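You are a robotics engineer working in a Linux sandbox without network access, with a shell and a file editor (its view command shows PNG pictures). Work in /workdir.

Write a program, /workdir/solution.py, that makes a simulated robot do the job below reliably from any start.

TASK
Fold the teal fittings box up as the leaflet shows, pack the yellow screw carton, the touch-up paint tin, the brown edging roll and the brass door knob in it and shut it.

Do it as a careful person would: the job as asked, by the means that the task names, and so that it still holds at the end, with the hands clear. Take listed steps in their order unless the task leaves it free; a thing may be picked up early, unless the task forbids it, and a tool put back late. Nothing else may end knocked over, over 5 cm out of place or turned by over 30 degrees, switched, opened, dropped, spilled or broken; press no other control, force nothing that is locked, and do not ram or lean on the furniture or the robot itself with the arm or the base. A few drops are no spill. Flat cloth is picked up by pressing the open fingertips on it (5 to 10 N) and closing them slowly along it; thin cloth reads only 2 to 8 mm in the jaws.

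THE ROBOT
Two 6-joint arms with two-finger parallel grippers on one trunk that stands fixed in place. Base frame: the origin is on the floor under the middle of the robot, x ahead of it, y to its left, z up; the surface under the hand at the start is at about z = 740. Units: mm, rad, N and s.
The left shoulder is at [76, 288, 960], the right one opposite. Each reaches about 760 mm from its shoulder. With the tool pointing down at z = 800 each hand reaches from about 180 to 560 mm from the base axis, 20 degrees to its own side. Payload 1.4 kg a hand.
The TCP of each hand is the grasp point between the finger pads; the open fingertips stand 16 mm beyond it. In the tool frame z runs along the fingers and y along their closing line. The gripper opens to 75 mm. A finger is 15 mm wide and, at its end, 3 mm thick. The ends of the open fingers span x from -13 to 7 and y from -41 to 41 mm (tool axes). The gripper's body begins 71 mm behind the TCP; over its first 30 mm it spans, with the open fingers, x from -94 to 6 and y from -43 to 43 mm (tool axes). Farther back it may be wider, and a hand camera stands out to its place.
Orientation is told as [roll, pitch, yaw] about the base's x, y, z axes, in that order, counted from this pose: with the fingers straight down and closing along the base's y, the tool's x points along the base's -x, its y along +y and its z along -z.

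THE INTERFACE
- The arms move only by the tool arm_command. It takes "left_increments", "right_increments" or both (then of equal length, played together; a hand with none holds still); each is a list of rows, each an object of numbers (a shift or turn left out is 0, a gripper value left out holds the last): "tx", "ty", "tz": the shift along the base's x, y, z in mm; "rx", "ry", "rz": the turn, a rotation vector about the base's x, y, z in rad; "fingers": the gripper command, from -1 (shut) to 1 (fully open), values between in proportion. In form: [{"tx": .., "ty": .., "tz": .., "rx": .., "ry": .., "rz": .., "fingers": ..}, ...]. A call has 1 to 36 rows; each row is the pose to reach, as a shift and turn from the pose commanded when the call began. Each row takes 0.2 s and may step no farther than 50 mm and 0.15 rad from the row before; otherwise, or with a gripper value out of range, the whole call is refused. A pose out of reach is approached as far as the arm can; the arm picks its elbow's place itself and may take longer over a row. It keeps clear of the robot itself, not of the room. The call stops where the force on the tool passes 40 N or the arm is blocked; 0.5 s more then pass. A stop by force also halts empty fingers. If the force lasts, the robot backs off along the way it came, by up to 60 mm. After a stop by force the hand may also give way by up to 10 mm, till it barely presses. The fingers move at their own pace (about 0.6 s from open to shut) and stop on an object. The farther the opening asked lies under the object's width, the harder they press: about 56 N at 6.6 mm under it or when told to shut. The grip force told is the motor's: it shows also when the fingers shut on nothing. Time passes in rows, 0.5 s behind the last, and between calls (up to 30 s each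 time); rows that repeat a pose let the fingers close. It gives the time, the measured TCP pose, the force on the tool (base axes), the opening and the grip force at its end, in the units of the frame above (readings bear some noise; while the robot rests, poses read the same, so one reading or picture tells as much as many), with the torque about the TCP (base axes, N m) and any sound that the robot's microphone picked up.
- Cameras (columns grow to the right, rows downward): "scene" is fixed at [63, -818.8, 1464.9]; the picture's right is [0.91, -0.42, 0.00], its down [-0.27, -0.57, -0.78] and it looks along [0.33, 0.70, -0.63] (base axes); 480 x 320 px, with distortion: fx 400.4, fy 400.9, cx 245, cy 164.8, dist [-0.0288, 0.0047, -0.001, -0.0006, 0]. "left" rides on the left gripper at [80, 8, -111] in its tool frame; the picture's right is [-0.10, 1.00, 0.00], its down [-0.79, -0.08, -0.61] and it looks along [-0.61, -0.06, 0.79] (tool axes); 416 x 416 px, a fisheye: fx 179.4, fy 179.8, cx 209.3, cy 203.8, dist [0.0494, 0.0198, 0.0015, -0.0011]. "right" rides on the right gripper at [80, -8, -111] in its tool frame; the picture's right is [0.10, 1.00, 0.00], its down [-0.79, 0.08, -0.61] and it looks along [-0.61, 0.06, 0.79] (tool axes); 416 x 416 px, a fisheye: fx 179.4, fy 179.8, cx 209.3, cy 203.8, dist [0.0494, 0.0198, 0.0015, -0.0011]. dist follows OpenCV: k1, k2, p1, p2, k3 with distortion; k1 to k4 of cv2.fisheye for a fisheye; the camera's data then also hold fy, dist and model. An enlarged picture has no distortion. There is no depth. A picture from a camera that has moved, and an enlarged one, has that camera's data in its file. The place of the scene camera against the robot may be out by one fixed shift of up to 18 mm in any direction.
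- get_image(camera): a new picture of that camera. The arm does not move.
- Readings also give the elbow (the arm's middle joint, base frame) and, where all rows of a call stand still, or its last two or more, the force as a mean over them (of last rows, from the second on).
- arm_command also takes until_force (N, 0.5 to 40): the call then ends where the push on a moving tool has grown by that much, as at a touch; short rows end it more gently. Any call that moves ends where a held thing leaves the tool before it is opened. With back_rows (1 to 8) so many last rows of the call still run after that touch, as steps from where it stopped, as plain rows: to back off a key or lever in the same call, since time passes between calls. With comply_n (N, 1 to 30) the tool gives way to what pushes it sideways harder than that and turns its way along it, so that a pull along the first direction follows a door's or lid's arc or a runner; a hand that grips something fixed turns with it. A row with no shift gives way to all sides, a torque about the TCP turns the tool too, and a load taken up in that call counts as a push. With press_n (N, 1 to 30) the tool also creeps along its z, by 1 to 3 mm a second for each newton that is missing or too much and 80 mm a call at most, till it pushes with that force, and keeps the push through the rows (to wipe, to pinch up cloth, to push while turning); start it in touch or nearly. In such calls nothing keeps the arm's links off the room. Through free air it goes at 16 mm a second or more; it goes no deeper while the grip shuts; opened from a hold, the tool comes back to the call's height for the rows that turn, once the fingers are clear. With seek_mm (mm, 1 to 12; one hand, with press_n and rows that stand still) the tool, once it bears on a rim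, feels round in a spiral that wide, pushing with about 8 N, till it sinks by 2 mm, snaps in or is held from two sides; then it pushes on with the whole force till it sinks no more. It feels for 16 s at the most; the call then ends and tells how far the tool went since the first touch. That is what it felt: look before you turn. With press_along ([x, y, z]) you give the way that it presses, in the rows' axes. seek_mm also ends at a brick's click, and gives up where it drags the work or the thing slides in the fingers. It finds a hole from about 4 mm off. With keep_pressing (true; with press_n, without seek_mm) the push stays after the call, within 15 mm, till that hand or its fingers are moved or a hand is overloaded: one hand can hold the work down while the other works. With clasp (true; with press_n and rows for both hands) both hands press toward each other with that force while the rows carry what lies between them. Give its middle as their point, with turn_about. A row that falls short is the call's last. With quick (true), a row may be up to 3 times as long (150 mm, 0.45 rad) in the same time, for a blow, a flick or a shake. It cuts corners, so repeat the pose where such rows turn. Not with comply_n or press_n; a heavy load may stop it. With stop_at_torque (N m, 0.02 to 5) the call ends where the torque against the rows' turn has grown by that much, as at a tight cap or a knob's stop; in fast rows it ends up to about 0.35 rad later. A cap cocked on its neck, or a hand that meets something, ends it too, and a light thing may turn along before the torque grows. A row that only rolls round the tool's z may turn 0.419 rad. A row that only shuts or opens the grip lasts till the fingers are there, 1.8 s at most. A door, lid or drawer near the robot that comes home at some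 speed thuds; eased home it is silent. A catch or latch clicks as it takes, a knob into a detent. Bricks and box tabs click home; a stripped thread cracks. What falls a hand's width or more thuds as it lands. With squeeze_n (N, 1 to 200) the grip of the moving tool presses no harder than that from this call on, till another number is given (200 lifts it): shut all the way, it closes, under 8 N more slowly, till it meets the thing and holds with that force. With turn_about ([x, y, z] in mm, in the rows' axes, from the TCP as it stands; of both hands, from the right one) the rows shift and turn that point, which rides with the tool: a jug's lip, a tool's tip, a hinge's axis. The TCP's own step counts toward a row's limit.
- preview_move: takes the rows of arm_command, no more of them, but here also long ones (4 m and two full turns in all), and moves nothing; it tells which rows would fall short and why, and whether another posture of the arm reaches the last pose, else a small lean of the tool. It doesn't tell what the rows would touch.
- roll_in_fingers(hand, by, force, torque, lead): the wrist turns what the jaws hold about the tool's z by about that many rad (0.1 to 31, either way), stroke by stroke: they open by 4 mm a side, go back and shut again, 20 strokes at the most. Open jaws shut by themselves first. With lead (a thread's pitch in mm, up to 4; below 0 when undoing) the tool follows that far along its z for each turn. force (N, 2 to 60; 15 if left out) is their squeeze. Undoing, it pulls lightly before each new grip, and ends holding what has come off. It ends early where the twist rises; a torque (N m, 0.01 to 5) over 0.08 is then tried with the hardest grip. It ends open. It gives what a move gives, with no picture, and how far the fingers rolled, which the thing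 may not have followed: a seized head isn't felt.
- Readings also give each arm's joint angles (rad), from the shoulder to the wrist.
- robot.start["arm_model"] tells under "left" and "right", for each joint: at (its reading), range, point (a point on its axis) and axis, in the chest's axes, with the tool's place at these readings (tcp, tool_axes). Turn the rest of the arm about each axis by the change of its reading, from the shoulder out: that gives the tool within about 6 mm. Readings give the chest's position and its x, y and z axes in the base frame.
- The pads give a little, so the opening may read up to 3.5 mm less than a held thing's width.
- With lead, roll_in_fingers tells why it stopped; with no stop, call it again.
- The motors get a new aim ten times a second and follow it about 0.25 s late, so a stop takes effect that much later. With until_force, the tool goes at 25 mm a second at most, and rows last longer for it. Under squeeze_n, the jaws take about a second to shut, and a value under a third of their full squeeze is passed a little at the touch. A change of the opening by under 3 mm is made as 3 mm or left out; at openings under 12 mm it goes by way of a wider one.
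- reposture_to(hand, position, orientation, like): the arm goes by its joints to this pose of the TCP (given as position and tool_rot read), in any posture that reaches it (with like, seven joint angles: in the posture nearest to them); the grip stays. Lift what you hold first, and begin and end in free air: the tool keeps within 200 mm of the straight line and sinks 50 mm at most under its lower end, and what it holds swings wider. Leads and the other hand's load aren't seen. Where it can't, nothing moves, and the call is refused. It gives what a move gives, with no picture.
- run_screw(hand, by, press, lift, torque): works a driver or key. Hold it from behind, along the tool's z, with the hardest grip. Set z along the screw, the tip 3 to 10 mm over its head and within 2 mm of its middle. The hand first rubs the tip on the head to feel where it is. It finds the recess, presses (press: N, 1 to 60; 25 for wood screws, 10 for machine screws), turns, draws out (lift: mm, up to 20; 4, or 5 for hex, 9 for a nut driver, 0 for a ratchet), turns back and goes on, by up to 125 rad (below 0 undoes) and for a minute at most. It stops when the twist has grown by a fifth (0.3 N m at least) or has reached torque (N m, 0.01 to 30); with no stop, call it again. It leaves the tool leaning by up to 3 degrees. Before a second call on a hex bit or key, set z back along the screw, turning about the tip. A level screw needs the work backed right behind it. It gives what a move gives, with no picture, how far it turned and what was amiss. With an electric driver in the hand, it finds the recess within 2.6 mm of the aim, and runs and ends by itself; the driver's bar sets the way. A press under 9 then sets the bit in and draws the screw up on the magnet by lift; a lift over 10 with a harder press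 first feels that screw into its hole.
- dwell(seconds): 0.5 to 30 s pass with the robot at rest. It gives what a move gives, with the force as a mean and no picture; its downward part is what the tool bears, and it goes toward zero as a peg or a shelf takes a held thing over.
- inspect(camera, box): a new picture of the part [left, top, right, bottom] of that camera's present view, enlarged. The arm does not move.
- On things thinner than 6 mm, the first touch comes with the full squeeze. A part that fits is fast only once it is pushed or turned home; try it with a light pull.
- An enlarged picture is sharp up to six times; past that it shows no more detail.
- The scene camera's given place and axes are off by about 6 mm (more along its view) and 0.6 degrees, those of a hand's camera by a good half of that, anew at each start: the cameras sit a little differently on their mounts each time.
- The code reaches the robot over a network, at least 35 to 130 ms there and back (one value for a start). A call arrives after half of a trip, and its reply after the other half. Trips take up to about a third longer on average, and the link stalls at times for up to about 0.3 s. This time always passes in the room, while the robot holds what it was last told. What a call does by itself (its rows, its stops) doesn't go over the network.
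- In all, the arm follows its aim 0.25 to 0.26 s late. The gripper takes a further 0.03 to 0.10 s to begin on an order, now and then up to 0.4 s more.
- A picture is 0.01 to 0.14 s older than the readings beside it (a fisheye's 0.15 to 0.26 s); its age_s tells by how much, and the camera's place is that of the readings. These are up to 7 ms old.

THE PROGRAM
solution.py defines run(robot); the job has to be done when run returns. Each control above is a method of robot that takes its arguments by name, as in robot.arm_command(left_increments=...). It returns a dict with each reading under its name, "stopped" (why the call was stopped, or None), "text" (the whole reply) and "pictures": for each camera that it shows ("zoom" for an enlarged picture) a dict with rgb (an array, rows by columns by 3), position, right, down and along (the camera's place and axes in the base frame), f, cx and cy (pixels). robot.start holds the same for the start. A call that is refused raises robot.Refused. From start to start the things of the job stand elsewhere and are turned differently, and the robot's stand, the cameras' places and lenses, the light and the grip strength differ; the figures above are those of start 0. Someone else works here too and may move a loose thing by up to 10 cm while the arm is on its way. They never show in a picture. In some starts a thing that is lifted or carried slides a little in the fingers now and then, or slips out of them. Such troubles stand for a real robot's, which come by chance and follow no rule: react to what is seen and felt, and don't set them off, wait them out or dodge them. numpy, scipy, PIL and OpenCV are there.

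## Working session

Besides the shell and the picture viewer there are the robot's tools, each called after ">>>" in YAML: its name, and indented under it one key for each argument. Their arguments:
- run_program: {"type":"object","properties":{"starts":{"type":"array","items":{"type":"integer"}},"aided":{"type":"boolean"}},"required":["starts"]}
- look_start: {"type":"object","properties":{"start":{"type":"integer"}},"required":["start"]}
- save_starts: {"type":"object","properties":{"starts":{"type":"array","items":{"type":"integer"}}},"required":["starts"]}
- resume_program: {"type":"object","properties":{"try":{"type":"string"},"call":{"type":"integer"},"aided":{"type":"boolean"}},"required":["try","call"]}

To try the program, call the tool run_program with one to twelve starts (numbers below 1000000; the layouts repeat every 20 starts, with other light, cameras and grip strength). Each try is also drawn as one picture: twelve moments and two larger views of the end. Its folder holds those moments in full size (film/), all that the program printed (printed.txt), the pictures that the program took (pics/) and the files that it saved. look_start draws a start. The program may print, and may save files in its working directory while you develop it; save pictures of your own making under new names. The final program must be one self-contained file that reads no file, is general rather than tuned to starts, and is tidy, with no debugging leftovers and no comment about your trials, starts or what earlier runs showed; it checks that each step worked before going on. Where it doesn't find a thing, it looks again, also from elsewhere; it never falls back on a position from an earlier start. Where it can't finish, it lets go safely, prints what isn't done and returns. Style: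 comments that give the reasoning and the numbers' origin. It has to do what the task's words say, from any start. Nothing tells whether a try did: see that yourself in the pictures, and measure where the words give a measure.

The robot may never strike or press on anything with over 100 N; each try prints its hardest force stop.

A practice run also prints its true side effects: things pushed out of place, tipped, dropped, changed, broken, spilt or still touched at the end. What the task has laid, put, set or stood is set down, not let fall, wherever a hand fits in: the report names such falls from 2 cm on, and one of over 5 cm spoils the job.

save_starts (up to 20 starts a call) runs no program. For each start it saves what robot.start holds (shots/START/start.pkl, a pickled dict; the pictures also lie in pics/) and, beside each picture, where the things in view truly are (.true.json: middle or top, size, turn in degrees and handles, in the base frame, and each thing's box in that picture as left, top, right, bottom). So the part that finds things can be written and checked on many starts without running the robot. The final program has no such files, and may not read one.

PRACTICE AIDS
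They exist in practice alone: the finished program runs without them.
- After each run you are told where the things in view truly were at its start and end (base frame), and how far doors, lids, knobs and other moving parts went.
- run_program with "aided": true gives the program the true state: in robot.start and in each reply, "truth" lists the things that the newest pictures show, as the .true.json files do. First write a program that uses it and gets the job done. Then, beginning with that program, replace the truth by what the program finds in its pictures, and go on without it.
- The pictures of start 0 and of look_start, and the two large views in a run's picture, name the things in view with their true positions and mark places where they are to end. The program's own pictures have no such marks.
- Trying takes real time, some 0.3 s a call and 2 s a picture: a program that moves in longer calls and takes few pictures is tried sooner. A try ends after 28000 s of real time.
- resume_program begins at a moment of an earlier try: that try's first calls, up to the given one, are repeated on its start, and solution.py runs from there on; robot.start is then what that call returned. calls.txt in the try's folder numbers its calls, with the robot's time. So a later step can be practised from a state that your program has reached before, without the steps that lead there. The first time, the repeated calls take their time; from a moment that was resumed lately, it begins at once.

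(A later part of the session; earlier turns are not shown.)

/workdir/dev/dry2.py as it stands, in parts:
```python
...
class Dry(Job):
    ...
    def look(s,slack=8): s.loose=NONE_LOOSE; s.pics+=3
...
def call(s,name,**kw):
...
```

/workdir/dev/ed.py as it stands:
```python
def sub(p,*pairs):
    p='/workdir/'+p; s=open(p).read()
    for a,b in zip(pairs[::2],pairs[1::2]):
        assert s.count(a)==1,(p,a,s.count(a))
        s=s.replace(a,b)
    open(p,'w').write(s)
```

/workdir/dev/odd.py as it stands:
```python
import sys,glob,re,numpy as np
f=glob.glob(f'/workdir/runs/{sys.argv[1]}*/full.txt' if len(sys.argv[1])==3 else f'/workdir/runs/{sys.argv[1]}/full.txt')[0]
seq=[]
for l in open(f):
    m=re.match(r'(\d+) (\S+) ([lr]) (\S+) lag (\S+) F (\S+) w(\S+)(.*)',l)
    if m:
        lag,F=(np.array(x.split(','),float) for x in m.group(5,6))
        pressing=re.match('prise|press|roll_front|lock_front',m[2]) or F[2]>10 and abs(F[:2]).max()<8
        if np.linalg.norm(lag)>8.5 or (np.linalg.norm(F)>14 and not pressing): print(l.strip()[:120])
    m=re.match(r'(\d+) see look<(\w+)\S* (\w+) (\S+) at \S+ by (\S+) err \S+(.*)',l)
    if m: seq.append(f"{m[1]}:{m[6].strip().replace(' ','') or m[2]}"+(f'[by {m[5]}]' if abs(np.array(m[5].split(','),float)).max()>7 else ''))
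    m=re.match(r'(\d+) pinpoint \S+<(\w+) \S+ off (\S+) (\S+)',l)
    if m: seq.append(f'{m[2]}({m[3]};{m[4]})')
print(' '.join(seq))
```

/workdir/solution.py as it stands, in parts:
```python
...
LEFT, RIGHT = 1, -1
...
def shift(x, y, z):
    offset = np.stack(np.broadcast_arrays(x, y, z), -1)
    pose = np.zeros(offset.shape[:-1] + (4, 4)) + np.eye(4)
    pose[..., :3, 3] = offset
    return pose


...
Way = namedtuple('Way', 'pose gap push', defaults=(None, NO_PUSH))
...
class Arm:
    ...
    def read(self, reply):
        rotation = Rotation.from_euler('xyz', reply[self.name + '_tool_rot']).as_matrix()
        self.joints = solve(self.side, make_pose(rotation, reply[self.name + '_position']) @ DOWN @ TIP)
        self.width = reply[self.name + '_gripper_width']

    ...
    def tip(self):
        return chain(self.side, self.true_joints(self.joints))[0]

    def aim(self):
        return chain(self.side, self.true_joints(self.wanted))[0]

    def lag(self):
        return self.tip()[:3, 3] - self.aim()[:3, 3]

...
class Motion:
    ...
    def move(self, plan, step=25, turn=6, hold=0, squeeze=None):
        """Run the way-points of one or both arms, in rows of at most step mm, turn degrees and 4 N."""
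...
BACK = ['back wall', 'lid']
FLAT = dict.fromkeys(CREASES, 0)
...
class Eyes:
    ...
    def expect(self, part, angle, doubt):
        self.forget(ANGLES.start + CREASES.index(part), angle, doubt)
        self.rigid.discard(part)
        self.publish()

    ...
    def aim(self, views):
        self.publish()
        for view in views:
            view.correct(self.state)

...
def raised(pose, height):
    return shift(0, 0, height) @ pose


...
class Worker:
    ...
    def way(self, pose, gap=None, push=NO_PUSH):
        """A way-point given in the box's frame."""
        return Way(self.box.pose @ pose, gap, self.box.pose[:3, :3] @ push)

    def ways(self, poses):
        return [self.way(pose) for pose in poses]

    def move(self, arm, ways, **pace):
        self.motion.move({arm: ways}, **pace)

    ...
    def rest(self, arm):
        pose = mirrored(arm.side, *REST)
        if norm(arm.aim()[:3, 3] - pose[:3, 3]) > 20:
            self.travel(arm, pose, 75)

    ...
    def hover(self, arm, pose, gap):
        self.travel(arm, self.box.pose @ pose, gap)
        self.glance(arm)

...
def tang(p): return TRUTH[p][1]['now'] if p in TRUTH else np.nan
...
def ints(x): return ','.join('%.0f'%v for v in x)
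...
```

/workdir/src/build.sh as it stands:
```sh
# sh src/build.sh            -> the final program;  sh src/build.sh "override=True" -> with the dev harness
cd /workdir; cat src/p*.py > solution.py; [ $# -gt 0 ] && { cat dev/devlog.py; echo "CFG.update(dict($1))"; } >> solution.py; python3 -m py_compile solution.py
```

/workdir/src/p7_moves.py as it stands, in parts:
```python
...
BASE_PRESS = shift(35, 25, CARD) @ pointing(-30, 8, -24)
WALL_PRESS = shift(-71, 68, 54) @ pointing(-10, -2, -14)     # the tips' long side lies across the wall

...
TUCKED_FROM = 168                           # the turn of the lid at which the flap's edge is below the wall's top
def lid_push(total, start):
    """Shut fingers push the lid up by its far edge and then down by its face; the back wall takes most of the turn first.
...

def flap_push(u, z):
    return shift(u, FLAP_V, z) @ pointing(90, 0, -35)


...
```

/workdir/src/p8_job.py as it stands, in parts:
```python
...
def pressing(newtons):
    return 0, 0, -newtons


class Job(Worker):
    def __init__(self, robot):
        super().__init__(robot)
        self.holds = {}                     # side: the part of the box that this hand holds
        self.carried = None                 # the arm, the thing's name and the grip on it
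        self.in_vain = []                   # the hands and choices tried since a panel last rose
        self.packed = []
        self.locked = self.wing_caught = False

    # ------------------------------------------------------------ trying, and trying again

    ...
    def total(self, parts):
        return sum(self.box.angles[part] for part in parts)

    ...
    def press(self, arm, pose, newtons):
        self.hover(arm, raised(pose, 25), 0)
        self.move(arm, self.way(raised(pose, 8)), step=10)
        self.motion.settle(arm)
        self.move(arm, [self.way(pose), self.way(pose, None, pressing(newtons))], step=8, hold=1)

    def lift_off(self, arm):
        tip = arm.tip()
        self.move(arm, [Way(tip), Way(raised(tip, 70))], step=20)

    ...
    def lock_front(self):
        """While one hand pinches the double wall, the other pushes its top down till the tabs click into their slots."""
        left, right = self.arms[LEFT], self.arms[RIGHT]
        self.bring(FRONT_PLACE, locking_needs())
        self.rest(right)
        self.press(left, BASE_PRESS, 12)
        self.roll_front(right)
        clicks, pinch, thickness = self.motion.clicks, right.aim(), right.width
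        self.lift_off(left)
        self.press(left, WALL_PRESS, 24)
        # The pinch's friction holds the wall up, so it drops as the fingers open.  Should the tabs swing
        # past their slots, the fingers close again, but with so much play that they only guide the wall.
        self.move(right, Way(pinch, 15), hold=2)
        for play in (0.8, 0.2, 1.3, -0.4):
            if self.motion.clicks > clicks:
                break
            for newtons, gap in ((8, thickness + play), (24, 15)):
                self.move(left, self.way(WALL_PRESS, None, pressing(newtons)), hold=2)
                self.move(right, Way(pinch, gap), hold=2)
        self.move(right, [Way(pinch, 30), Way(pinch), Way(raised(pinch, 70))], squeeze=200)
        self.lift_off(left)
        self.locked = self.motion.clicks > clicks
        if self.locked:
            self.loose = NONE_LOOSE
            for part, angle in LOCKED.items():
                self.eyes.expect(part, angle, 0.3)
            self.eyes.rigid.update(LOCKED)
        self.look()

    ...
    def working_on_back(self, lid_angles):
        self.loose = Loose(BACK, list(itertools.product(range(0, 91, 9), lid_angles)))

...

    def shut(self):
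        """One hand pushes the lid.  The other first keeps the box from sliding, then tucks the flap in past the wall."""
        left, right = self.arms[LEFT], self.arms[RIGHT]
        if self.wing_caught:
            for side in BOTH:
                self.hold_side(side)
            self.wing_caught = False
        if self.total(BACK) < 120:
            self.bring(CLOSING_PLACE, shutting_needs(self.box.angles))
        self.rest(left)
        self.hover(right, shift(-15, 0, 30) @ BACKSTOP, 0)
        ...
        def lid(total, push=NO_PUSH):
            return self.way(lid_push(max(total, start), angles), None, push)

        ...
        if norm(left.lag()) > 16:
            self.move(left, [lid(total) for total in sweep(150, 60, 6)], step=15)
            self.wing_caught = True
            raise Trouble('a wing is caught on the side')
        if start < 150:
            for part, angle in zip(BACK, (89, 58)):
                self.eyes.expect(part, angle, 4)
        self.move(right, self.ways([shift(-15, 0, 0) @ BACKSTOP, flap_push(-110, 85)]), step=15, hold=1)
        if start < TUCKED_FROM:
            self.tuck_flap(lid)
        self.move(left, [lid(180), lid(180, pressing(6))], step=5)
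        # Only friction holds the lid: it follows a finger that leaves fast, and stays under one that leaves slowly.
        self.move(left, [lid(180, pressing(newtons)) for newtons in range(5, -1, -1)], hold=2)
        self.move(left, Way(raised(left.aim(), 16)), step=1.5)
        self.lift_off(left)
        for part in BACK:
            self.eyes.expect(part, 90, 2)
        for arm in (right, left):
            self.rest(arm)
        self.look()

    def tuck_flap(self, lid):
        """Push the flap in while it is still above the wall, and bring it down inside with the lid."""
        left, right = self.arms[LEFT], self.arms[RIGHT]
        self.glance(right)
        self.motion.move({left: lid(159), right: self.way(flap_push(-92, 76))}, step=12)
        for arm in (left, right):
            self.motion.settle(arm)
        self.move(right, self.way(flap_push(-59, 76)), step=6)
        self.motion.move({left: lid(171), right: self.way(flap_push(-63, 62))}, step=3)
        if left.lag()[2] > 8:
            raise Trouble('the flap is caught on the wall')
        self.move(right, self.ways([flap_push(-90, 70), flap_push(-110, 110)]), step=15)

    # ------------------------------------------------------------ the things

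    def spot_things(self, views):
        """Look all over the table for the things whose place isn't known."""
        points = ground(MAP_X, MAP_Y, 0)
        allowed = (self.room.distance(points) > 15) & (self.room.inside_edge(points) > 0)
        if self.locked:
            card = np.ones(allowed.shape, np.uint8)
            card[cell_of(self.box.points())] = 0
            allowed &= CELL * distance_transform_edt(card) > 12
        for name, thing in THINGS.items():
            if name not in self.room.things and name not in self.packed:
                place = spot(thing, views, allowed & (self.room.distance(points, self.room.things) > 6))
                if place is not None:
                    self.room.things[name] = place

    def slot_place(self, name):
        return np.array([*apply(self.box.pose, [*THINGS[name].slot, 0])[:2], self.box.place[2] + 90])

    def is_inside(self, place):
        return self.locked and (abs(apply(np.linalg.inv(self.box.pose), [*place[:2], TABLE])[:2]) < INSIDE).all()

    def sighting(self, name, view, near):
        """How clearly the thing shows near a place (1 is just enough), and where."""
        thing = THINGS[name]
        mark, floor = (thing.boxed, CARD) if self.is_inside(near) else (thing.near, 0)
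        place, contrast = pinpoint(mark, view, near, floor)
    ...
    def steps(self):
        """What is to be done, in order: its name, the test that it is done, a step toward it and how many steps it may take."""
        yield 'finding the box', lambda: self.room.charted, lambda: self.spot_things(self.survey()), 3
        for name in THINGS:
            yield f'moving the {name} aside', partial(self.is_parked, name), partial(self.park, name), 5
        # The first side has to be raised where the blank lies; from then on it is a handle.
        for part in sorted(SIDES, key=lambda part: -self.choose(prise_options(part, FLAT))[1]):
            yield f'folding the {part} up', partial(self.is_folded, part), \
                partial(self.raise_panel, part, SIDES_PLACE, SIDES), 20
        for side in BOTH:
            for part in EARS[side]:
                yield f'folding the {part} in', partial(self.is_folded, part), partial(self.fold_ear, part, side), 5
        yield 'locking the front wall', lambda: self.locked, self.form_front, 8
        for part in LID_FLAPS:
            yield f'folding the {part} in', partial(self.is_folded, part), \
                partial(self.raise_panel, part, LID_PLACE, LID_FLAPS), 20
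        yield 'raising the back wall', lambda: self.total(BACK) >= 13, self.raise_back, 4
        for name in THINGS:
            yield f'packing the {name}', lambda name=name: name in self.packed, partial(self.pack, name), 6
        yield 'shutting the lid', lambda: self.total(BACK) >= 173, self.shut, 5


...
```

```bash
cd /workdir; for r in 038 054 055 056 057; do echo "== $r"; tail -22 runs/${r}_*/printed.txt | cut -c1-170; done; grep -h "see" runs/059*/full.txt | tail -2;  grep -h "flap" runs/069*/full.txt | grep see | tail -3;  grep -h "flap" runs/059*/full.txt | grep see | tail -3; grep -n "603" runs/069*/calls.txt | head -3
```

```text
== 038
373 21 l -7,40,83 e -0,1,-1 F -0,-0,-0 w0 lid72 llw87 lf86 rlw87 bw90
374 flap in r -59,-50,76 e -7,2,-6 F 1,0,-0 w0 lid72 lf99 llw87 rlw87
377 9 l -13,40,65 e 0,1,2 F -1,-0,-1 w0 lid82 lf96 llw88 rlw87
377  r -63,-50,62 e -6,4,-6 F -1,-1,3 w0 lid82 lf96 llw88 rlw87
379 off l -13,40,65 e -0,1,1 F -1,-0,-1 w0 lid82 llw87 lf96 bw90 rlw87
380 pressed l -14,40,51 e 0,1,-1 F -0,0,-6 w0 lid92 llw88 lf88 bw90 rlw88
382 eased l -14,40,63 e 0,3,-5 F -0,0,1 w0 lid92 llw88 lf88 bw90 rlw88
384 free l -14,40,141 e -1,2,-3 F -0,0,1 w0 lid92 llw88 lf88 bw90 rlw88
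386 later l -14,40,141 e -2,1,-0 F -0,-0,0 w0 lid92 llw88 lf88 bw90 rlw88
== 054
start t1594.7 z805.2 l92.2 bw90.5 lf88.2 llw87.8 rlw87.8 lbe90.0 ls89.4 rs89.4 
quick t1596.5 z861.2 l68.7 bw84.0 lf86.8 llw87.3 rlw87.4 lbe89.2 ls89.5 rs89.5 
wait t1600.1 z861.6 l68.4 bw83.9 lf86.8 llw87.3 rlw87.3 lbe89.1 ls89.4 rs89.4 
down t1604.0 z835.3 l78.1 bw85.7 lf86.4 llw87.5 rlw87.5 lbe89.3 ls89.4 rs89.4 
held t1605.6 z835.3 l78.1 bw85.7 lf86.4 llw87.5 rlw87.5 lbe89.3 ls89.4 rs89.4 
quick t1607.5 z861.3 l68.8 bw84.0 lf86.5 llw87.3 rlw87.4 lbe89.2 ls89.4 rs89.4 
wait t1611.1 z861.5 l68.7 bw84.0 lf86.5 llw87.3 rlw87.3 lbe89.2 ls89.4 rs89.4 
down t1614.9 z835.7 l78.2 bw85.7 lf86.3 llw87.5 rlw87.5 lbe89.3 ls89.4 rs89.4 
held t1620.6 z835.7 l78.2 bw85.7 lf86.3 llw87.5 rlw87.5 lbe89.3 ls89.4 rs89.4 
quick t1622.5 z860.4 l69.0 bw84.1 lf86.4 llw87.3 rlw87.3 lbe89.2 ls89.4 rs89.4 
wait t1626.1 z860.7 l68.9 bw84.0 lf86.4 llw87.3 rlw87.3 lbe89.2 ls89.4 rs89.4 
down t1629.9 z835.4 l78.2 bw85.7 lf86.2 llw87.5 rlw87.5 lbe89.3 ls89.4 rs89.4 
held t1655.5 z835.6 l78.2 bw85.7 lf86.2 llw87.5 rlw87.5 lbe89.3 ls89.4 rs89.4 
quick t1657.4 z859.3 l69.5 bw84.2 lf86.3 llw87.3 rlw87.3 lbe89.2 ls89.4 rs89.4 
wait t1661.0 z859.5 l69.4 bw84.2 lf86.3 llw87.3 rlw87.3 lbe89.2 ls89.4 rs89.4 
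== 055
start t1594.7 z805.2 l92.2 bw90.5 lf88.2 llw87.8 rlw87.8 lbe90.0 ls89.4 rs89.4 
held t1599.3 z805.1 l92.2 bw90.5 lf88.2 llw87.8 rlw87.8 lbe90.0 ls89.5 rs89.5 
quick t1601.2 z860.4 l68.8 bw84.0 lf86.8 llw87.4 rlw87.4 lbe89.2 ls89.5 rs89.5 
wait t1621.8 z862.8 l68.2 bw83.9 lf86.8 llw87.3 rlw87.4 lbe89.1 ls89.4 rs89.4 
== 056
quick t1596.1 z814.7 l92.1 bw89.8 lf88.2 llw87.8 rlw87.8 lbe89.6 ls89.5 rs89.5 
up t1597.1 z819.3 l92.1 bw89.8 lf88.2 llw87.8 rlw87.8 lbe89.6 ls89.5 rs89.5 
up t1598.2 z822.8 l92.1 bw89.8 lf88.2 llw87.8 rlw87.8 lbe89.6 ls89.5 rs89.5 
down t1600.4 z816.2 l92.1 bw89.8 lf88.2 llw87.8 rlw87.8 lbe89.6 ls89.5 rs89.5 
up t1602.3 z817.2 l92.1 bw89.8 lf88.2 llw87.8 rlw87.8 lbe89.6 ls89.5 rs89.5 
up t1603.3 z817.7 l92.1 bw89.8 lf88.2 llw87.8 rlw87.8 lbe89.6 ls89.5 rs89.5 
up t1604.4 z820.8 l92.1 bw89.8 lf88.2 llw87.8 rlw87.8 lbe89.6 ls89.5 rs89.5 
up t1605.4 z823.0 l92.1 bw89.8 lf88.2 llw87.8 rlw87.8 lbe89.6 ls89.5 rs89.5 
wait t1616.1 z824.0 l92.1 bw89.8 lf88.2 llw87.8 rlw87.8 lbe89.6 ls89.5 rs89.5 
== 057
up t1597.1 z826.8 l85.1 bw86.6 lf91.4 llw87.6 rlw87.6 lbe89.3 ls89.5 rs89.5 
up t1598.2 z830.3 l85.1 bw86.6 lf91.4 llw87.6 rlw87.6 lbe89.3 ls89.5 rs89.5 
down t1600.4 z820.9 l86.4 bw86.8 lf91.0 llw87.6 rlw87.6 lbe89.4 ls89.5 rs89.5 
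up t1602.3 z823.9 l86.3 bw86.8 lf91.0 llw87.6 rlw87.6 lbe89.4 ls89.5 rs89.5 
up t1603.3 z825.3 l86.3 bw86.8 lf91.0 llw87.6 rlw87.6 lbe89.4 ls89.5 rs89.5 
up t1604.4 z829.3 l86.3 bw86.8 lf91.0 llw87.6 rlw87.6 lbe89.4 ls89.5 rs89.5 
up t1605.4 z830.5 l86.3 bw86.8 lf91.0 llw87.6 rlw87.6 lbe89.4 ls89.5 rs89.5 
down t1607.7 z819.0 l87.4 bw86.9 lf90.6 llw87.7 rlw87.7 lbe89.4 ls89.5 rs89.5 
up t1609.5 z821.4 l87.4 bw86.9 lf90.6 llw87.7 rlw87.7 lbe89.4 ls89.4 rs89.4 
up t1610.6 z823.6 l87.4 bw86.9 lf90.6 llw87.7 rlw87.7 lbe89.4 ls89.4 rs89.4 
up t1611.6 z825.3 l87.4 bw86.9 lf90.6 llw87.7 rlw87.7 lbe89.4 ls89.4 rs89.4 
up t1612.7 z827.7 l87.4 bw86.9 lf90.6 llw87.7 rlw87.7 lbe89.4 ls89.4 rs89.4 
down t1614.9 z812.9 l90.8 bw87.2 lf88.5 llw87.7 rlw87.7 lbe89.4 ls89.4 rs89.4 
up t1616.8 z814.8 l90.8 bw87.2 lf88.5 llw87.7 rlw87.7 lbe89.4 ls89.4 rs89.4 
up t1617.8 z815.8 l90.8 bw87.2 lf88.5 llw87.7 rlw87.7 lbe89.4 ls89.4 rs89.4 
up t1618.9 z819.8 l90.8 bw87.2 lf88.5 llw87.7 rlw87.7 lbe89.4 ls89.4 rs89.4 
up t1619.9 z821.7 l90.8 bw87.2 lf88.5 llw87.7 rlw87.7 lbe89.4 ls89.4 rs89.4 
down t1622.2 z805.5 l94.7 bw87.8 lf86.5 llw87.8 rlw87.8 lbe89.8 ls89.6 rs89.6 
up t1624.1 z806.7 l94.6 bw87.8 lf86.5 llw87.8 rlw87.8 lbe89.4 ls89.6 rs89.6 
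up t1625.1 z808.1 l93.8 bw87.5 lf86.5 llw87.8 rlw87.8 lbe89.4 ls89.6 rs89.6 
up t1626.2 z810.8 l93.2 bw87.4 lf86.5 llw87.8 rlw87.8 lbe89.4 ls89.6 rs89.6 
up t1627.2 z811.8 l93.2 bw87.4 lf86.5 llw87.8 rlw87.8 lbe89.4 ls89.6 rs89.6 
631 see glance<tuck_flap<shut OK 159,3 at 380,-15,47 by -3,-5,2 err 6,15,2
647 see look<shut<stepped OK 528,0 at 376,-19,49 by -4,-5,2 err 7,13,3 bw 90/89.4 lid 89/91.3 lbe 83/89.5*
515 see glance<hover<fold OK 192,0 at 292,-118,45 by 1,-1,0 err -5,-0,1 flap 52/46.1*
527 see look<raise_panel<stepped OK 479,0 at 294,-119,45 by 2,-1,0 err -5,1,1 flap 88/86.9
611 see glance<tuck_flap<shut OK 90,2 at 384,-12,46 by -2,-2,1 err -7,3,0
538 see look<raise_panel<stepped OK 532,1 at 278,-71,56 by -7,-0,-1 err 8,10,2 flap 52/46.1*
550 see look<raise_panel<stepped OK 520,2 at 276,-71,55 by -2,0,-1 err 8,9,2 flap 85/86.9
631 see glance<tuck_flap<shut OK 159,3 at 380,-15,47 by -3,-5,2 err 6,15,2
603:603 1102.3 s get_image
```

```bash
cd /workdir; python3 - <<'E'
exec(open('dev/ed.py').read())
sub('src/p8_job.py','''        self.move(right, [Way(pinch, 30), Way(pinch), Way(raised(pinch, 70))], squeeze=200)
        self.lift_off(left)
        self.locked = self.motion.clicks > clicks
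        if self.locked:
''','''        self.move(right, [Way(pinch, 30), Way(pinch), Way(raised(pinch, 70))], squeeze=200)
        self.lift_off(left)
        self.locked = self.motion.clicks > clicks
        if self.locked:
            # A push right over the inner wall takes it all the way down.
            self.press(left, shift(3, 0, -2) @ WALL_PRESS, 20)
            self.lift_off(left)
''','''    def shut(self):
        """One hand pushes the lid.  The other first keeps the box from sliding, then tucks the flap in past the wall."""
''','''    def swing_lid(self):
        """One hand pushes the lid.  The other first keeps the box from sliding, then tucks the flap in past the wall."""
''','''        if start < TUCKED_FROM:
            self.tuck_flap(lid)
        self.move(left, [lid(180), lid(180, pressing(6))], step=5)
        # Only friction holds the lid: it follows a finger that leaves fast, and stays under one that leaves slowly.
        self.move(left, [lid(180, pressing(newtons)) for newtons in range(5, -1, -1)], hold=2)
        self.move(left, Way(raised(left.aim(), 16)), step=1.5)
        self.lift_off(left)
        for part in BACK:
            self.eyes.expect(part, 90, 2)
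        for arm in (right, left):
            self.rest(arm)
        self.look()
''','''        self.tuck_flap(lid)
''','''        self.move(right, self.ways([flap_push(-90, 70), flap_push(-110, 110)]), step=15)
''','''        self.move(right, self.ways([flap_push(-90, 70), flap_push(-110, 110)]), step=15)

    def shut(self):
        left, right = self.arms[LEFT], self.arms[RIGHT]
        if self.total(BACK) < TUCKED_FROM:
            self.swing_lid()
        else:
            self.hover(left, raised(LID_PRESS, 35), 0)
            self.working_on_back(range(0, 91, 10))
        self.move(left, [self.way(LID_PRESS), self.way(LID_PRESS, None, pressing(6))], step=5)
        self.release_lid(left)
        self.lift_off(left)
        self.pressings += 1
        for part in BACK:
            self.eyes.expect(part, 90, 2)
        for arm in (right, left):
            self.rest(arm)
        self.look()

    def release_lid(self, arm):
        """Only friction holds the lid: it follows a finger that leaves fast, and stays under one that leaves slowly."""
        self.move(arm, [self.way(LID_PRESS, None, pressing(newtons)) for newtons in range(5, -1, -1)], hold=2)
        self.move(arm, Way(raised(arm.aim(), 16)), step=1.5)

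    def is_shut(self):
        """A lid that has crept up by a few degrees is pressed again, but only twice."""
        return self.total(BACK) >= (178.5 if self.pressings < 3 else 173)
''','''lambda: self.total(BACK) >= 173, self.shut, 5''','''self.is_shut, self.shut, 7''',
'''        self.locked = self.wing_caught = False
''','''        self.locked = self.wing_caught = False
        self.pressings = 0                  # of the lid
''')
sub('src/p7_moves.py','WALL_PRESS = shift(-71, 68, 54)','WALL_PRESS = shift(-70.5, 68, 54)',
'''def flap_push(u, z):''','''LID_PRESS = lid_push(180, FLAT)


def flap_push(u, z):''')
E
cat > dev/xr.py <<'E'

# after the job: try ways of releasing the lid
_release_all=Job.release_all
def _xr(self):
    _release_all(self)
    if not self.pressings or LAST.get('xr'): return
    LAST['xr']=1; left=self.arms[LEFT]
    def rep(tag): print(tag,tang('back wall'),tang('lid'),tang('flap'),'lag',ints(left.lag()),'F',LAST['r']['left_contact_force'][2],end=' | ')
    self.hover(left, raised(LID_PRESS, 35), 0)
    for v in XP:
        self.move(left, [self.way(LID_PRESS), self.way(LID_PRESS, None, pressing(6))], step=5); rep(v+' pressed')
        if v=='A': self.release_lid(left)
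        if v=='B':
            self.move(left, [self.way(LID_PRESS, None, pressing(n)) for n in np.arange(5.5,-7,-.5)])
            rep('eased'); tip=left.tip(); self.move(left,[Way(raised(tip,3)),Way(raised(tip,16))],step=3)
        if v=='C':
            self.motion.call('dwell',seconds=8); self.release_lid(left)
        rep('off'); print()
    self.lift_off(left); self.rest(left)
Job.release_all=_xr
E
sh src/build.sh "override=False,troubles=8,verbose=True"; cat dev/xr.py >> solution.py; echo "XP='ABABAB'" >> solution.py; python3 -m py_compile solution.py; python3 dev/dry2.py 12 | cut -c1-200 | head -3
```

```text
start12 calls 327 pics 158 t 692 cpu 59 left side up[380, 0, 0] locking the [460, 30, 38] left wing in[350, -120, 45] right wing i[350, -150, 45] shutting the[385, -10, 45]
   low [(10, 'the left back ear in', (1, np.float64(90.0), np.float64(0.0))), (10, 'he right back ear in', (-1, np.float64(90.0), np.float64(0.0))), (5, 'ng the right wing in', (-1, 44, 0)), (6, 'ng t
   warn
```

>>> run_program:
  starts: [12]
  aided: true

```text
start 12: the program ran to its end; ended at 1388 s after 728 calls; force stops 0; side effects: none; picture: runs/070_start12/film.png
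truly, at the start (base frame, mm): teal fittings box middle [472.0, 91.0, 741.0], turned -58.0 degrees; yellow screw carton middle [470.0, 358.0, 752.0], turned -50.0 degrees; teal fittings box inside top [473.0, 92.0, 743.0], turned -58.0 degrees; touch-up paint tin middle [559.0, 372.0, 755.0], turned 23.0 degrees; brown edging roll middle [492.0, -179.0, 751.0], turned -29.0 degrees; brass door knob middle [575.0, -147.0, 753.0], turned -1.0 degrees; teal fittings box left back ear middle [492.0, 247.0, 741.0], turned to 0.0 degrees (shut 90.0, open 0.0); teal fittings box right front ear middle [450.0, -65.0, 741.0], turned to -0.0 degrees (shut 90.0, open 0.0)
truly, at the end (base frame, mm): teal fittings box middle [380.0, -7.0, 741.0], turned -40.0 degrees; teal fittings box left back ear middle [374.0, 94.0, 766.0], turned to 89.4 degrees (shut 90.0, open 0.0); teal fittings box wall top middle [332.0, -63.0, 790.0], turned to 90.1 degrees (shut 90.0, open 0.0); teal fittings box front wall middle [330.0, -66.0, 766.0], turned to 89.4 degrees (shut 90.0, open 0.0); teal fittings box inner wall middle [334.0, -60.0, 766.0], turned to 89.1 degrees (shut 90.0, open 0.0); teal fittings box lid flap middle [337.0, -57.0, 768.0], turned to 86.6 degrees (shut 90.0, open 0.0); teal fittings box left lid wing middle [312.0, 56.0, 770.0], turned to 87.8 degrees (shut 90.0, open 0.0); teal fittings box left side middle [306.0, 55.0, 766.0], turned to 89.7 degrees (shut 90.0, open 0.0); teal fittings box right side middle [453.0, -70.0, 766.0], turned to 89.7 degrees (shut 90.0, open 0.0); teal fittings box right lid wing middle [453.0, -64.0, 770.0], turned to 87.8 degrees (shut 90.0, open 0.0); teal fittings box back wall middle [430.0, 52.0, 766.0], turned to 87.4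 degrees (shut 90.0, open 0.0); pin-on hinge middle [528.0, -805.0, 759.0], turned -90.0 degrees
truly, parts that move: teal fittings box left back ear turns from 90 (shut) to 0 (open) degrees: 0 at the start, -16.2 to 145.7 on the way, 89.4 at the end; teal fittings box right front ear turns from 90 (shut) to 0 (open) degrees: -0 at the start, -13.4 to 144.4 on the way, 89.6 at the end; teal fittings box left side turns from 90 (shut) to 0 (open) degrees: 0 at the start, 0 to 143.4 on the way, 89.7 at the end; teal fittings box left front ear turns from 90 (shut) to 0 (open) degrees: -0 at the start, -15.4 to 144.2 on the way, 89.6 at the end; teal fittings box front wall turns from 90 (shut) to 0 (open) degrees: -0 at the start, -0.5 to 90.9 on the way, 89.4 at the end; teal fittings box wall top turns from 90 (shut) to 0 (open) degrees: -0 at the start, -0 to 96.6 on the way, 90.1 at the end; teal fittings box inner wall turns from 90 (shut) to 0 (open) degrees: 0 at the start, 0 to 110 on the way, 89.1 at the end; teal fittings box back wall turns from 90 (shut) to 0 (open) degrees: -0 at the start, -0.9 to 90.5 on the way, 87.4 at the end
466,35,40 by 2,-3,1 err 3,-4,-0 wt 55/82.4* iw 122/83.2*
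331 see look<lock_front<form_front OK 380,1 at 468,38,39 by 2,4,-1 err 2,-3,-0 fw 50/51.0 wt 29/49.7* iw 71/49.3* lfe 96/85.9*
334 see glance<hover<press OK 112,1 at 468,38,39 by 0,-1,0 err 2,-3,-0 wt 29/49.7* iw 71/49.3* lfe 96/85.9*
339 see glance<hover<roll_front OK 214,0 at 468,39,39 by 0,1,-0 err 2,-2,-0 wt 27/49.7* iw 72/49.3* lfe 96/85.8*
348 see glance<hover<press OK 58,4 at 470,37,39 by 2,-2,0 err 2,-4,0 wt 55/70.1*
353 !! lock_front<form_front<stepped ['heard: click, click']
357 see glance<hover<press OK 80,0 at 471,36,39 by 1,-1,0 err 3,-4,0 wt 55/90.5* iw 122/88.7*
539 see look<raise_panel<stepped OK 448,0 at 346,-121,44 by 1,-2,-0 err 2,-3,0 flap 52/45.6*
647 TROUBLE shutting the lid the flap is caught on the wall
shutting the lid: the flap is caught on the wall
660 see find_box<recover OK 749,0 at 385,-7,47 by -3,-2,3 err 2,-3,0 bw 47/48.1 lid 40/39.4 flap 90/84.2*
665 see glance<hover<swing_lid NO 67,20 at 387,-7,48 by 2,-1,0 err 4,-3,1
686 see look<shut<stepped OK 517,0 at 382,-8,50 by -1,0,2 err 3,-1,-0 bw 87/90.5 lid 92/92.1 lbe 83/90.0*
688 see glance<hover<shut OK 96,0 at 382,-11,50 by 0,-2,0 err 3,-4,0 lbe 83/90.0*
696 see look<shut<stepped OK 520,0 at 382,-9,50 by -0,2,-0 err 3,-2,-0 bw 86/89.7 lid 92/91.9 lbe 83/89.6*
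698 see glance<hover<shut OK 95,0 at 382,-10,50 by 1,-2,0 err 3,-3,0 lbe 82/89.6*
706 see look<shut<stepped OK 525,0 at 382,-9,50 by -0,2,-0 err 3,-2,-0 bw 87/89.9 lid 92/92.7 lbe 82/89.6*
The box is folded, packed and shut.
708 see glance<hover<_xr OK 94,0 at 382,-10,50 by 1,-2,0 err 3,-3,0 lbe 82/89.6*
A pressed 90.0 92.7 87.6 lag -3,2,-3 F 9.6 | off 88.9 92.5 87.5 lag -1,1,0 F -2.2 | 
B pressed 89.0 93.7 86.8 lag -3,1,-3 F 7.7 | eased 88.4 93.2 86.7 lag 2,-4,1 F -1.3 | off 88.4 93.2 86.7 lag -1,0,-0 F -2.3 | 
A pressed 88.4 94.2 86.7 lag -2,2,-3 F 7.5 | off 87.3 92.7 86.9 lag -0,0,0 F -2.2 | 
B pressed 87.6 95.1 86.7 lag -2,2,-3 F 8.6 | eased 87.5 93.7 86.6 lag 1,-2,0 F -1.2 | off 87.3 91.9 87.6 lag -1,0,-1 F -3.1 | 
A pressed 87.6 95.1 86.7 lag -1,0,-3 F 8.7 | off 87.5 95.0 86.7 lag -0,-0,-1 F -2.0 | 
B pressed 87.6 95.1 86.7 lag -3,2,-3 F 8.7 | eased 87.4 93.5 86.6 lag 2,-4,1 F -1.2 | off 87.4 93.4 86.6 lag -1,-0,-1 F -2.9 | 
calls 728 real 2614 sim 1387.9 {'repos': '2,2', 'arm_c': '492,1943', 'get_i': '179,239', 'inspe': '44,34', 'dwell': '11,295'} truth fw89.4 wt90.1 iw89.1 bw87.4 lid93.4 flap86.6 ls89.7 lfe89.6 lbe89.4 lw87.8 rs89.7 rfe89.6 rbe87.2 rw87.8
```

View /workdir/runs/070_start12/film.png

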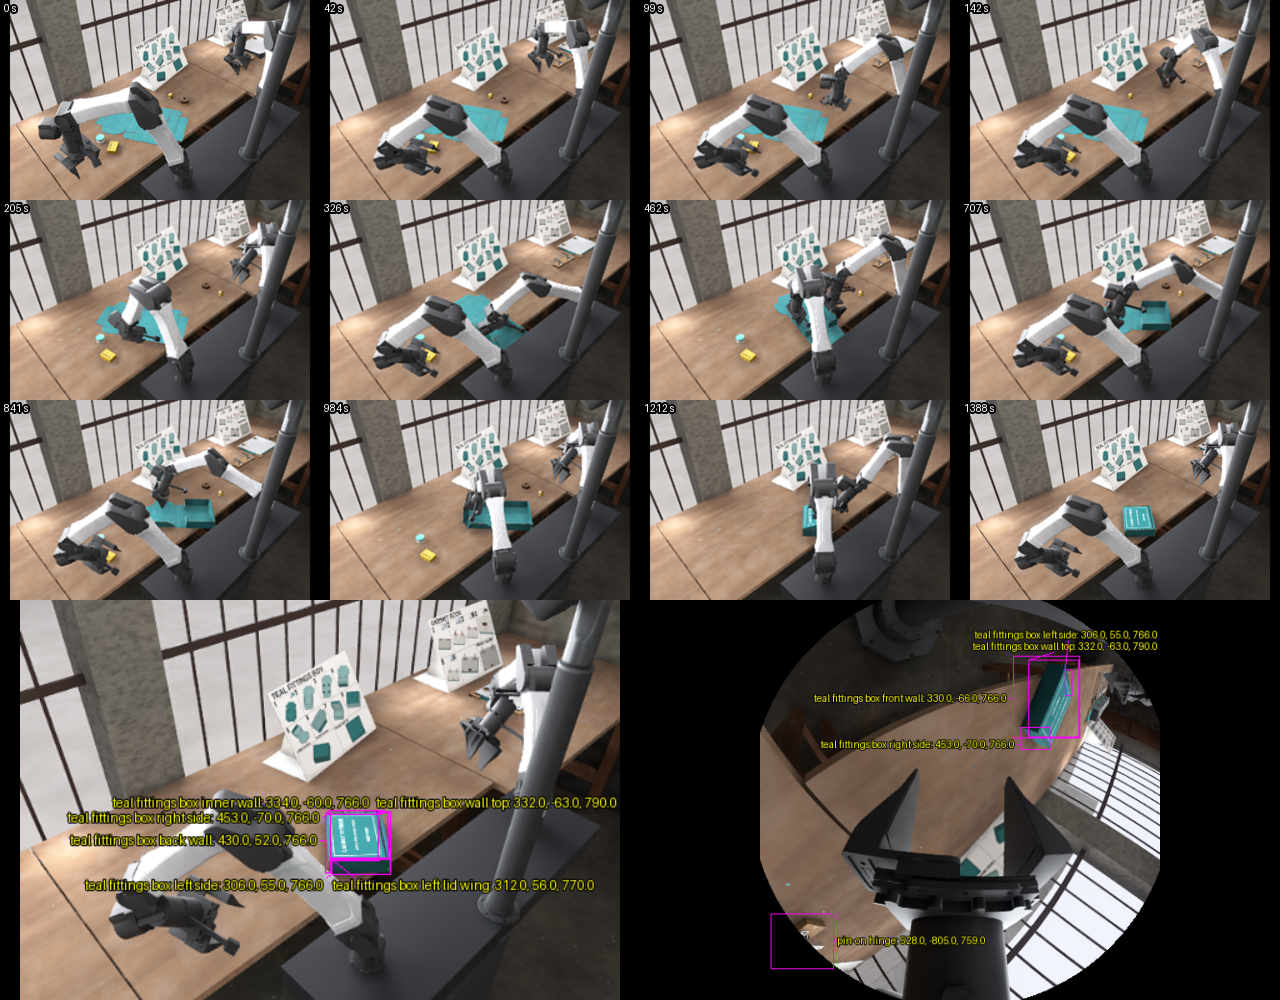

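```bash
cd /workdir; head -20 runs/070*/printed.txt | cut -c1-200; python3 dev/odd.py 070 | tail -1; grep -n -- "-- locking" runs/070*/full.txt; awk '$1>=305 && $1<=331' runs/070*/full.txt | grep -v " l [-0-9]" | cut -c1-150;  awk '$1>=634 && $1<=650' runs/070*/full.txt | cut -c1-150
```

```text
305 see glance<hover<press OK 60,1 at 466,35,40 by 2,-3,1 err 3,-4,-0 wt 55/82.4* iw 122/83.2*
331 see look<lock_front<form_front OK 380,1 at 468,38,39 by 2,4,-1 err 2,-3,-0 fw 50/51.0 wt 29/49.7* iw 71/49.3* lfe 96/85.9*
334 see glance<hover<press OK 112,1 at 468,38,39 by 0,-1,0 err 2,-3,-0 wt 29/49.7* iw 71/49.3* lfe 96/85.9*
339 see glance<hover<roll_front OK 214,0 at 468,39,39 by 0,1,-0 err 2,-2,-0 wt 27/49.7* iw 72/49.3* lfe 96/85.8*
348 see glance<hover<press OK 58,4 at 470,37,39 by 2,-2,0 err 2,-4,0 wt 55/70.1*
353 !! lock_front<form_front<stepped ['heard: click, click']
357 see glance<hover<press OK 80,0 at 471,36,39 by 1,-1,0 err 3,-4,0 wt 55/90.5* iw 122/88.7*
539 see look<raise_panel<stepped OK 448,0 at 346,-121,44 by 1,-2,-0 err 2,-3,0 flap 52/45.6*
647 TROUBLE shutting the lid the flap is caught on the wall
shutting the lid: the flap is caught on the wall
660 see find_box<recover OK 749,0 at 385,-7,47 by -3,-2,3 err 2,-3,0 bw 47/48.1 lid 40/39.4 flap 90/84.2*
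665 see glance<hover<swing_lid NO 67,20 at 387,-7,48 by 2,-1,0 err 4,-3,1
686 see look<shut<stepped OK 517,0 at 382,-8,50 by -1,0,2 err 3,-1,-0 bw 87/90.5 lid 92/92.1 lbe 83/90.0*
688 see glance<hover<shut OK 96,0 at 382,-11,50 by 0,-2,0 err 3,-4,0 lbe 83/90.0*
696 see look<shut<stepped OK 520,0 at 382,-9,50 by -0,2,-0 err 3,-2,-0 bw 86/89.7 lid 92/91.9 lbe 83/89.6*
698 see glance<hover<shut OK 95,0 at 382,-10,50 by 1,-2,0 err 3,-3,0 lbe 82/89.6*
706 see look<shut<stepped OK 525,0 at 382,-9,50 by -0,2,-0 err 3,-2,-0 bw 87/89.9 lid 92/92.7 lbe 82/89.6*
The box is folded, packed and shut.
708 see glance<hover<_xr OK 94,0 at 382,-10,50 by 1,-2,0 err 3,-3,0 lbe 82/89.6*
A pressed 90.0 92.7 87.6 lag -3,2,-3 F 9.6 | off 88.9 92.5 87.5 lag -1,1,0 F -2.2 | 
55:survey pick(0,-3;0.89) park(3,2;0.87) pick(2,-2;0.32) park(2,-1;0.30) pick(9,-1;0.80) park(-8,4;0.76) 104:ls9/7.3 115:ls15/13.6 127:ls49/43.9 135:bring 150:ls86/85.2 163:rs8/7.9 174:rs14/14.9[by 1,8,-1] 186:rs49/45.7 200:rs84/84.8 208:bring 219:lfe85/85.8 230:lbe88/86.7 240:bring 251:rfe85/85.9 262:rbe86/87.1 272:bring 285:fw18/19.0wt10/10.9iw16/13.3 331:fw50/51.0wt29/49.7*iw71/49.3*lfe96/85.9* 365:lock_front 374:bring[by 1,10,0] 386:lw8/7.2 397:lw21/19.5 410:lw48/45.5 424:lw86/86.2 433:bring[by -2,13,0] 446:rw9/8.8 457:rw22/23.1 465:bring 477:rw50/46.0 490:rw88/87.2 503:flap3/2.3 515:flap9/9.3 526:flap20/22.2 539:flap52/45.6* 551:flap89/86.7 567:bw25/24.3lid6/6.8 pick(-1,0;0.85) pack(3,-7;0.85) pick(0,2;0.92) pack(3,-5;0.71) pick(-1,2;0.33) pack(0,5;0.87) pick(1,0;0.76) pack(-1,4;0.71) 632:bring[by -11,4,-1] 686:bw87/90.5lid92/92.1lbe83/90.0* 696:bw86/89.7lid92/91.9lbe83/89.6* 706:bw87/89.9lid92/92.7lbe82/89.6*
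240:262 -- locking the front wall 490.8
262:285 -- locking the front wall 543.2
326:331 -- locking the front wall 620.0
305 see glance<hover<press OK 60,1 at 466,35,40 by 2,-3,1 err 3,-4,-0 wt 55/82.4* iw 122/83.2*
310 lock_front<form_front<stepped r -73,-61,25 lag 4,-2,-1 F -2,2,-2 w16.2 fw88.7 wt79.5 iw88.0
312 lock_front<form_front<stepped r -73,-61,25 lag 4,-3,-0 F 1,1,-1 w17.3 fw88.7 wt79.9 iw87.2
314 lock_front<form_front<stepped r -73,-61,25 lag 4,-2,-0 F 2,-0,1 w16.2 fw88.7 wt80.3 iw86.6
316 lock_front<form_front<stepped r -73,-61,25 lag 4,-2,-0 F 1,-0,-0 w16.2 fw88.7 wt80.2 iw86.8
318 lock_front<form_front<stepped r -73,-61,25 lag 4,-3,-0 F 2,0,0 w16.2 fw88.7 wt80.2 iw86.8
320 lock_front<form_front<stepped r -73,-61,25 lag 4,-3,-0 F -3,1,-1 w17.3 fw88.6 wt84.1 iw80.7
322 lock_front<form_front<stepped r -73,-61,25 lag 4,-3,-0 F -1,2,-1 w17.3 fw88.6 wt84.1 iw80.7
324 lock_front<form_front<stepped r -73,-61,25 lag 4,-3,-0 F -2,0,-0 w17.3 fw88.6 wt84.0 iw80.9
326 lock_front<form_front<stepped r -73,-61,25 lag 4,-3,-0 F -2,0,-0 w17.3 fw88.6 wt84.0 iw80.9
327 lock_front<form_front<stepped r -73,-61,95 lag 1,-2,-3 F 7,-2,-1 w30.2 fw88.5 wt85.4 iw79.1
331 see look<lock_front<form_front OK 380,1 at 468,38,39 by 2,4,-1 err 2,-3,-0 fw 50/51.0 wt 29/49.7* iw 71/49.3* lfe 96/85.9*
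331 -- locking the front wall 620.0
634 travel<travel<rest l 248,367,120 lag 1,1,-0 F -3,-0,0 w74.9 
635 travel<travel<hover r -96,-10,65 lag -2,0,-2 F 1,-0,2 w0.0 
636 see glance<hover<swing_lid OK 111,0 at 390,-4,44 by 1,2,-0 err 2,-1,0
637 swing_lid<shut<stepped r -81,-9,35 lag -3,-0,-3 F -5,0,3 w0.0 
638 travel<travel<hover l 258,28,74 lag -2,1,-0 F -4,5,0 w0.0 
639 see glance<hover<swing_lid OK 114,0 at 390,-3,44 by -0,0,0 err 2,-0,0
640 swing_lid<shut<stepped l 1,40,96 lag 1,-3,3 F 0,-1,4 w0.0 bw90.5 lid55.6
641 swing_lid<shut<stepped r -110,-50,85 lag 0,-0,1 F 1,2,-3 w0.0 bw90.5 lid55.7
642 see glance<tuck_flap<swing_lid OK 74,3 at 388,-5,45 by -2,-2,0 err 3,-1,-0
643 tuck_flap<swing_lid<shut l -6,40,83 lag 5,-3,2 F 3,-4,3 w0.0 bw90.5 lid66.0
643 tuck_flap<swing_lid<shut r -92,-51,76 lag -0,1,-2 F -2,-0,2 w0.0 bw90.5 lid66.0
644 settle<tuck_flap<swing_lid l -6,39,83 lag 2,-2,0 F 1,-2,1 w0.0 bw90.5 lid67.9
645 settle<tuck_flap<swing_lid l -6,39,83 lag 1,-0,-1 F 2,-4,-1 w0.0 lid69.1
646 tuck_flap<swing_lid<shut r -59,-50,76 lag -7,-1,-6 F -5,-0,0 w0.0 lid69.1
647 tuck_flap<swing_lid<shut l -12,40,65 lag 3,-0,9 F 4,-3,12 w0.0 lid73.8
647 tuck_flap<swing_lid<shut r -63,-50,62 lag -5,-1,-3 F -0,0,2 w0.0 lid73.8
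647 TROUBLE shutting the lid the flap is caught on the wall
648 release_all<_xr<recover l -4,49,107 lag -3,2,-4 F -2,0,-4 w20.2 lid61.8
649 release_all<_xr<recover r -88,-51,87 lag -1,0,-1 F 4,0,-2 w20.2 lid61.8
650 travel<travel<rest l 250,364,120 lag -2,1,-2 F -4,-1,-1 w74.9 bw48.1 lid39.4
```

```bash
cd /workdir; awk '$1>=285 && $1<=304' runs/070*/full.txt | grep -v "lock_front<form_front l [-0-9]" | cut -c1-150; echo; awk '$1>=339 && $1<=360' runs/070*/full.txt | grep -v "roll_front<lock_front<form_front l [-0-9]" | cut -c1-150; echo; for r in 069 059; do grep "roll_front<lock_front<form_front r" runs/${r}_*/full.txt | cut -c1-140; echo; done
```

```text
285 see look<curl_front<form_front OK 409,4 at 465,36,39 by 6,5,1 err 4,-3,-0 fw 18/19.0 wt 10/10.9 iw 16/13.3
285 -- locking the front wall 543.2
286 travel<travel<rest r -413,-265,120 lag 0,1,-1 F 0,3,1 w74.9 
287 let_go<travel<hover l -22,99,84 lag 2,1,-0 F 1,-1,-2 w74.9 
288 travel<travel<hover l 35,25,28 lag -2,0,-1 F -0,-1,3 w0.0 
289 see glance<hover<press OK 91,1 at 464,36,39 by -2,1,0 err 3,-3,0
291 settle<press<lock_front l 33,26,10 lag 0,-0,-1 F -2,0,0 w0.0 
293 travel<travel<hover l 35,25,3 lag -1,2,-3 F -2,1,12 w0.0 
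293 travel<travel<hover r -193,-75,76 lag -1,0,1 F 2,-1,0 w0.0 
294 see glance<hover<roll_front OK 153,6 at 464,38,39 by 0,2,-0 err 3,-1,-0
295 roll_front<lock_front<form_front r -180,-61,41 lag -2,0,-2 F -0,-1,2 w0.0 
296 roll_front<lock_front<form_front r -65,-64,62 lag -2,-1,-2 F 3,-0,4 w49.3 fw90.9 wt57.2 iw29.5
297 roll_front<lock_front<form_front r -65,-66,50 lag -1,0,4 F -9,3,7 w46.4 fw90.9 wt64.5 iw29.5
298 roll_front<lock_front<form_front r -65,-66,48 lag -1,0,5 F -2,2,8 w46.4 fw90.9 wt64.6 iw30.8
299 roll_front<lock_front<form_front r -65,-66,48 lag -2,0,-0 F -0,2,7 w46.4 fw90.7 wt67.0 iw42.1
300 roll_front<lock_front<form_front r -65,-66,41 lag -0,-1,-17 F 1,1,4 w46.4 fw88.1 wt96.6 iw40.3
301 roll_front<lock_front<form_front r -70,-66,25 lag 5,-1,-1 F 2,-2,5 w18.0 fw90.2 wt83.0 iw80.1
302 roll_front<lock_front<form_front r -73,-66,25 lag 5,-1,-1 F 2,-0,-1 w17.3 fw88.9 wt83.1 iw81.8
304 travel<travel<hover l -70,68,79 lag 0,1,-2 F 2,-2,-0 w0.0 fw88.7 wt82.4 iw83.2

339 see glance<hover<roll_front OK 214,0 at 468,39,39 by 0,1,-0 err 2,-2,-0 wt 27/49.7* iw 72/49.3* lfe 96/85.8*
340 roll_front<lock_front<form_front r -93,-63,43 lag 3,-4,3 F -4,-1,3 w40.0 
341 roll_front<lock_front<form_front r -57,-63,43 lag -1,-2,4 F -8,-1,0 w40.3 fw90.3 wt52.2 iw53.0
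342 roll_front<lock_front<form_front r -65,-65,41 lag 1,-1,-0 F -5,2,2 w46.4 fw85.3 wt57.2 iw63.5
343 roll_front<lock_front<form_front r -65,-66,34 lag 1,-1,-9 F 4,-1,3 w43.2 fw87.2 wt67.8 iw71.8
344 roll_front<lock_front<form_front r -70,-66,25 lag 2,-1,-3 F 4,-1,2 w16.6 fw89.8 wt76.9 iw90.5
345 roll_front<lock_front<form_front r -73,-66,25 lag 2,-1,-2 F 1,0,-0 w14.4 fw89.4 wt74.4 iw95.7
346 lift_off<lock_front<form_front l 36,25,71 lag 1,-0,-2 F -0,0,-2 w0.0 fw89.2 wt72.9 iw98.9
347 travel<travel<hover l -70,68,79 lag -1,-0,-2 F 2,-4,-1 w0.0 fw90.0 wt70.1 iw110.0
348 see glance<hover<press OK 58,4 at 470,37,39 by 2,-2,0 err 2,-4,0 wt 55/70.1*
349 press<lock_front<form_front l -70,68,62 lag -2,1,-1 F 3,-3,1 w0.0 fw90.0 wt70.2 iw109.9
350 settle<press<lock_front l -73,68,61 lag 1,2,-2 F 2,-4,-1 w0.0 fw90.0 wt70.2 iw109.9
351 settle<press<lock_front l -70,69,60 lag -1,-0,0 F -0,2,-2 w0.0 fw90.0 wt70.2 iw109.9
352 press<lock_front<form_front l -70,68,54 lag -2,4,-6 F 1,0,26 w0.0 fw89.9 wt71.0 iw109.1
353 lock_front<form_front<stepped l -70,68,54 lag -1,3,-8 F 1,-1,25 w0.0 fw89.5 wt90.2 iw89.0
353 lock_front<form_front<stepped r -74,-63,25 lag 1,-2,-1 F 3,-0,-2 w14.8 fw89.5 wt90.2 iw89.0
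353 !! lock_front<form_front<stepped ['heard: click, click']
353 ['heard: click, click']
354 lock_front<form_front<stepped l -70,68,54 lag -1,3,-8 F -1,0,25 w0.0 fw89.5 wt90.5 iw88.7
354 lock_front<form_front<stepped r -74,-63,95 lag -1,-2,-2 F 0,-1,-2 w29.9 fw89.5 wt90.5 iw88.7
355 lift_off<lock_front<form_front l -72,71,116 lag -1,-2,-1 F 1,3,-2 w0.0 fw89.4 wt90.5 iw88.7
356 travel<travel<hover l -67,68,77 lag -2,2,-2 F -1,-1,2 w0.0 fw89.4 wt90.5 iw88.7
357 see glance<hover<press OK 80,0 at 471,36,39 by 1,-1,0 err 3,-4,0 wt 55/90.5* iw 122/88.7*
358 press<lock_front<form_front l -66,68,60 lag -3,3,-1 F 1,2,2 w0.0 fw89.4 wt90.5 iw88.7
359 settle<press<lock_front l -69,68,59 lag 1,1,-3 F -1,0,0 w0.0 fw89.4 wt90.5 iw88.7
360 settle<press<lock_front l -66,68,59 lag 0,-1,-3 F 2,-1,-2 w0.0 fw89.4 wt90.5 iw88.7

324 roll_front<lock_front<form_front r -180,-61,42 lag -6,3,-6 F -3,-0,0 w0.0 
325 roll_front<lock_front<form_front r -65,-65,61 lag 7,-0,-6 F 11,-1,2 w49.8 fw90.3 wt19.3 iw79.9
326 roll_front<lock_front<form_front r -65,-66,48 lag 6,1,0 F -1,1,4 w46.7 fw88.9 wt19.4 iw89.1
327 roll_front<lock_front<form_front r -65,-66,43 lag 2,1,-6 F -1,1,5 w46.7 fw89.5 wt19.3 iw105.5
328 roll_front<lock_front<form_front r -66,-66,31 lag 5,-1,-11 F 3,2,2 w40.7 fw89.3 wt15.8 iw117.4
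329 roll_front<lock_front<form_front r -71,-66,20 lag 2,-1,-2 F 4,-2,3 w16.0 fw90.5 wt42.6 iw124.7
330 roll_front<lock_front<form_front r -73,-66,20 lag -0,-1,-2 F 2,-0,-1 w9.1 fw90.6 wt55.6 iw122.7

340 roll_front<lock_front<form_front r -178,-61,45 lag -2,-1,-2 F -0,-2,3 w0.0 
341 roll_front<lock_front<form_front r -66,-64,61 lag 3,-1,-2 F -3,1,3 w49.8 fw90.7 wt50.3 iw40.6
342 roll_front<lock_front<form_front r -65,-66,50 lag 4,1,3 F 1,0,6 w46.7 fw90.8 wt60.5 iw39.7
343 roll_front<lock_front<form_front r -65,-66,48 lag 3,1,0 F -3,2,6 w46.7 fw90.7 wt63.5 iw47.2
344 roll_front<lock_front<form_front r -65,-66,42 lag 0,1,-6 F -2,1,6 w46.7 fw89.5 wt74.8 iw55.7
345 roll_front<lock_front<form_front r -65,-66,30 lag 7,-1,-18 F 5,0,2 w40.0 fw87.5 wt87.4 iw55.2
346 roll_front<lock_front<form_front r -70,-66,11 lag 4,-1,-3 F 2,-2,2 w15.4 fw89.2 wt72.5 iw99.7
347 roll_front<lock_front<form_front r -73,-66,11 lag 3,-1,-3 F 4,0,-3 w8.8 fw89.9 wt70.6 iw109.5
```

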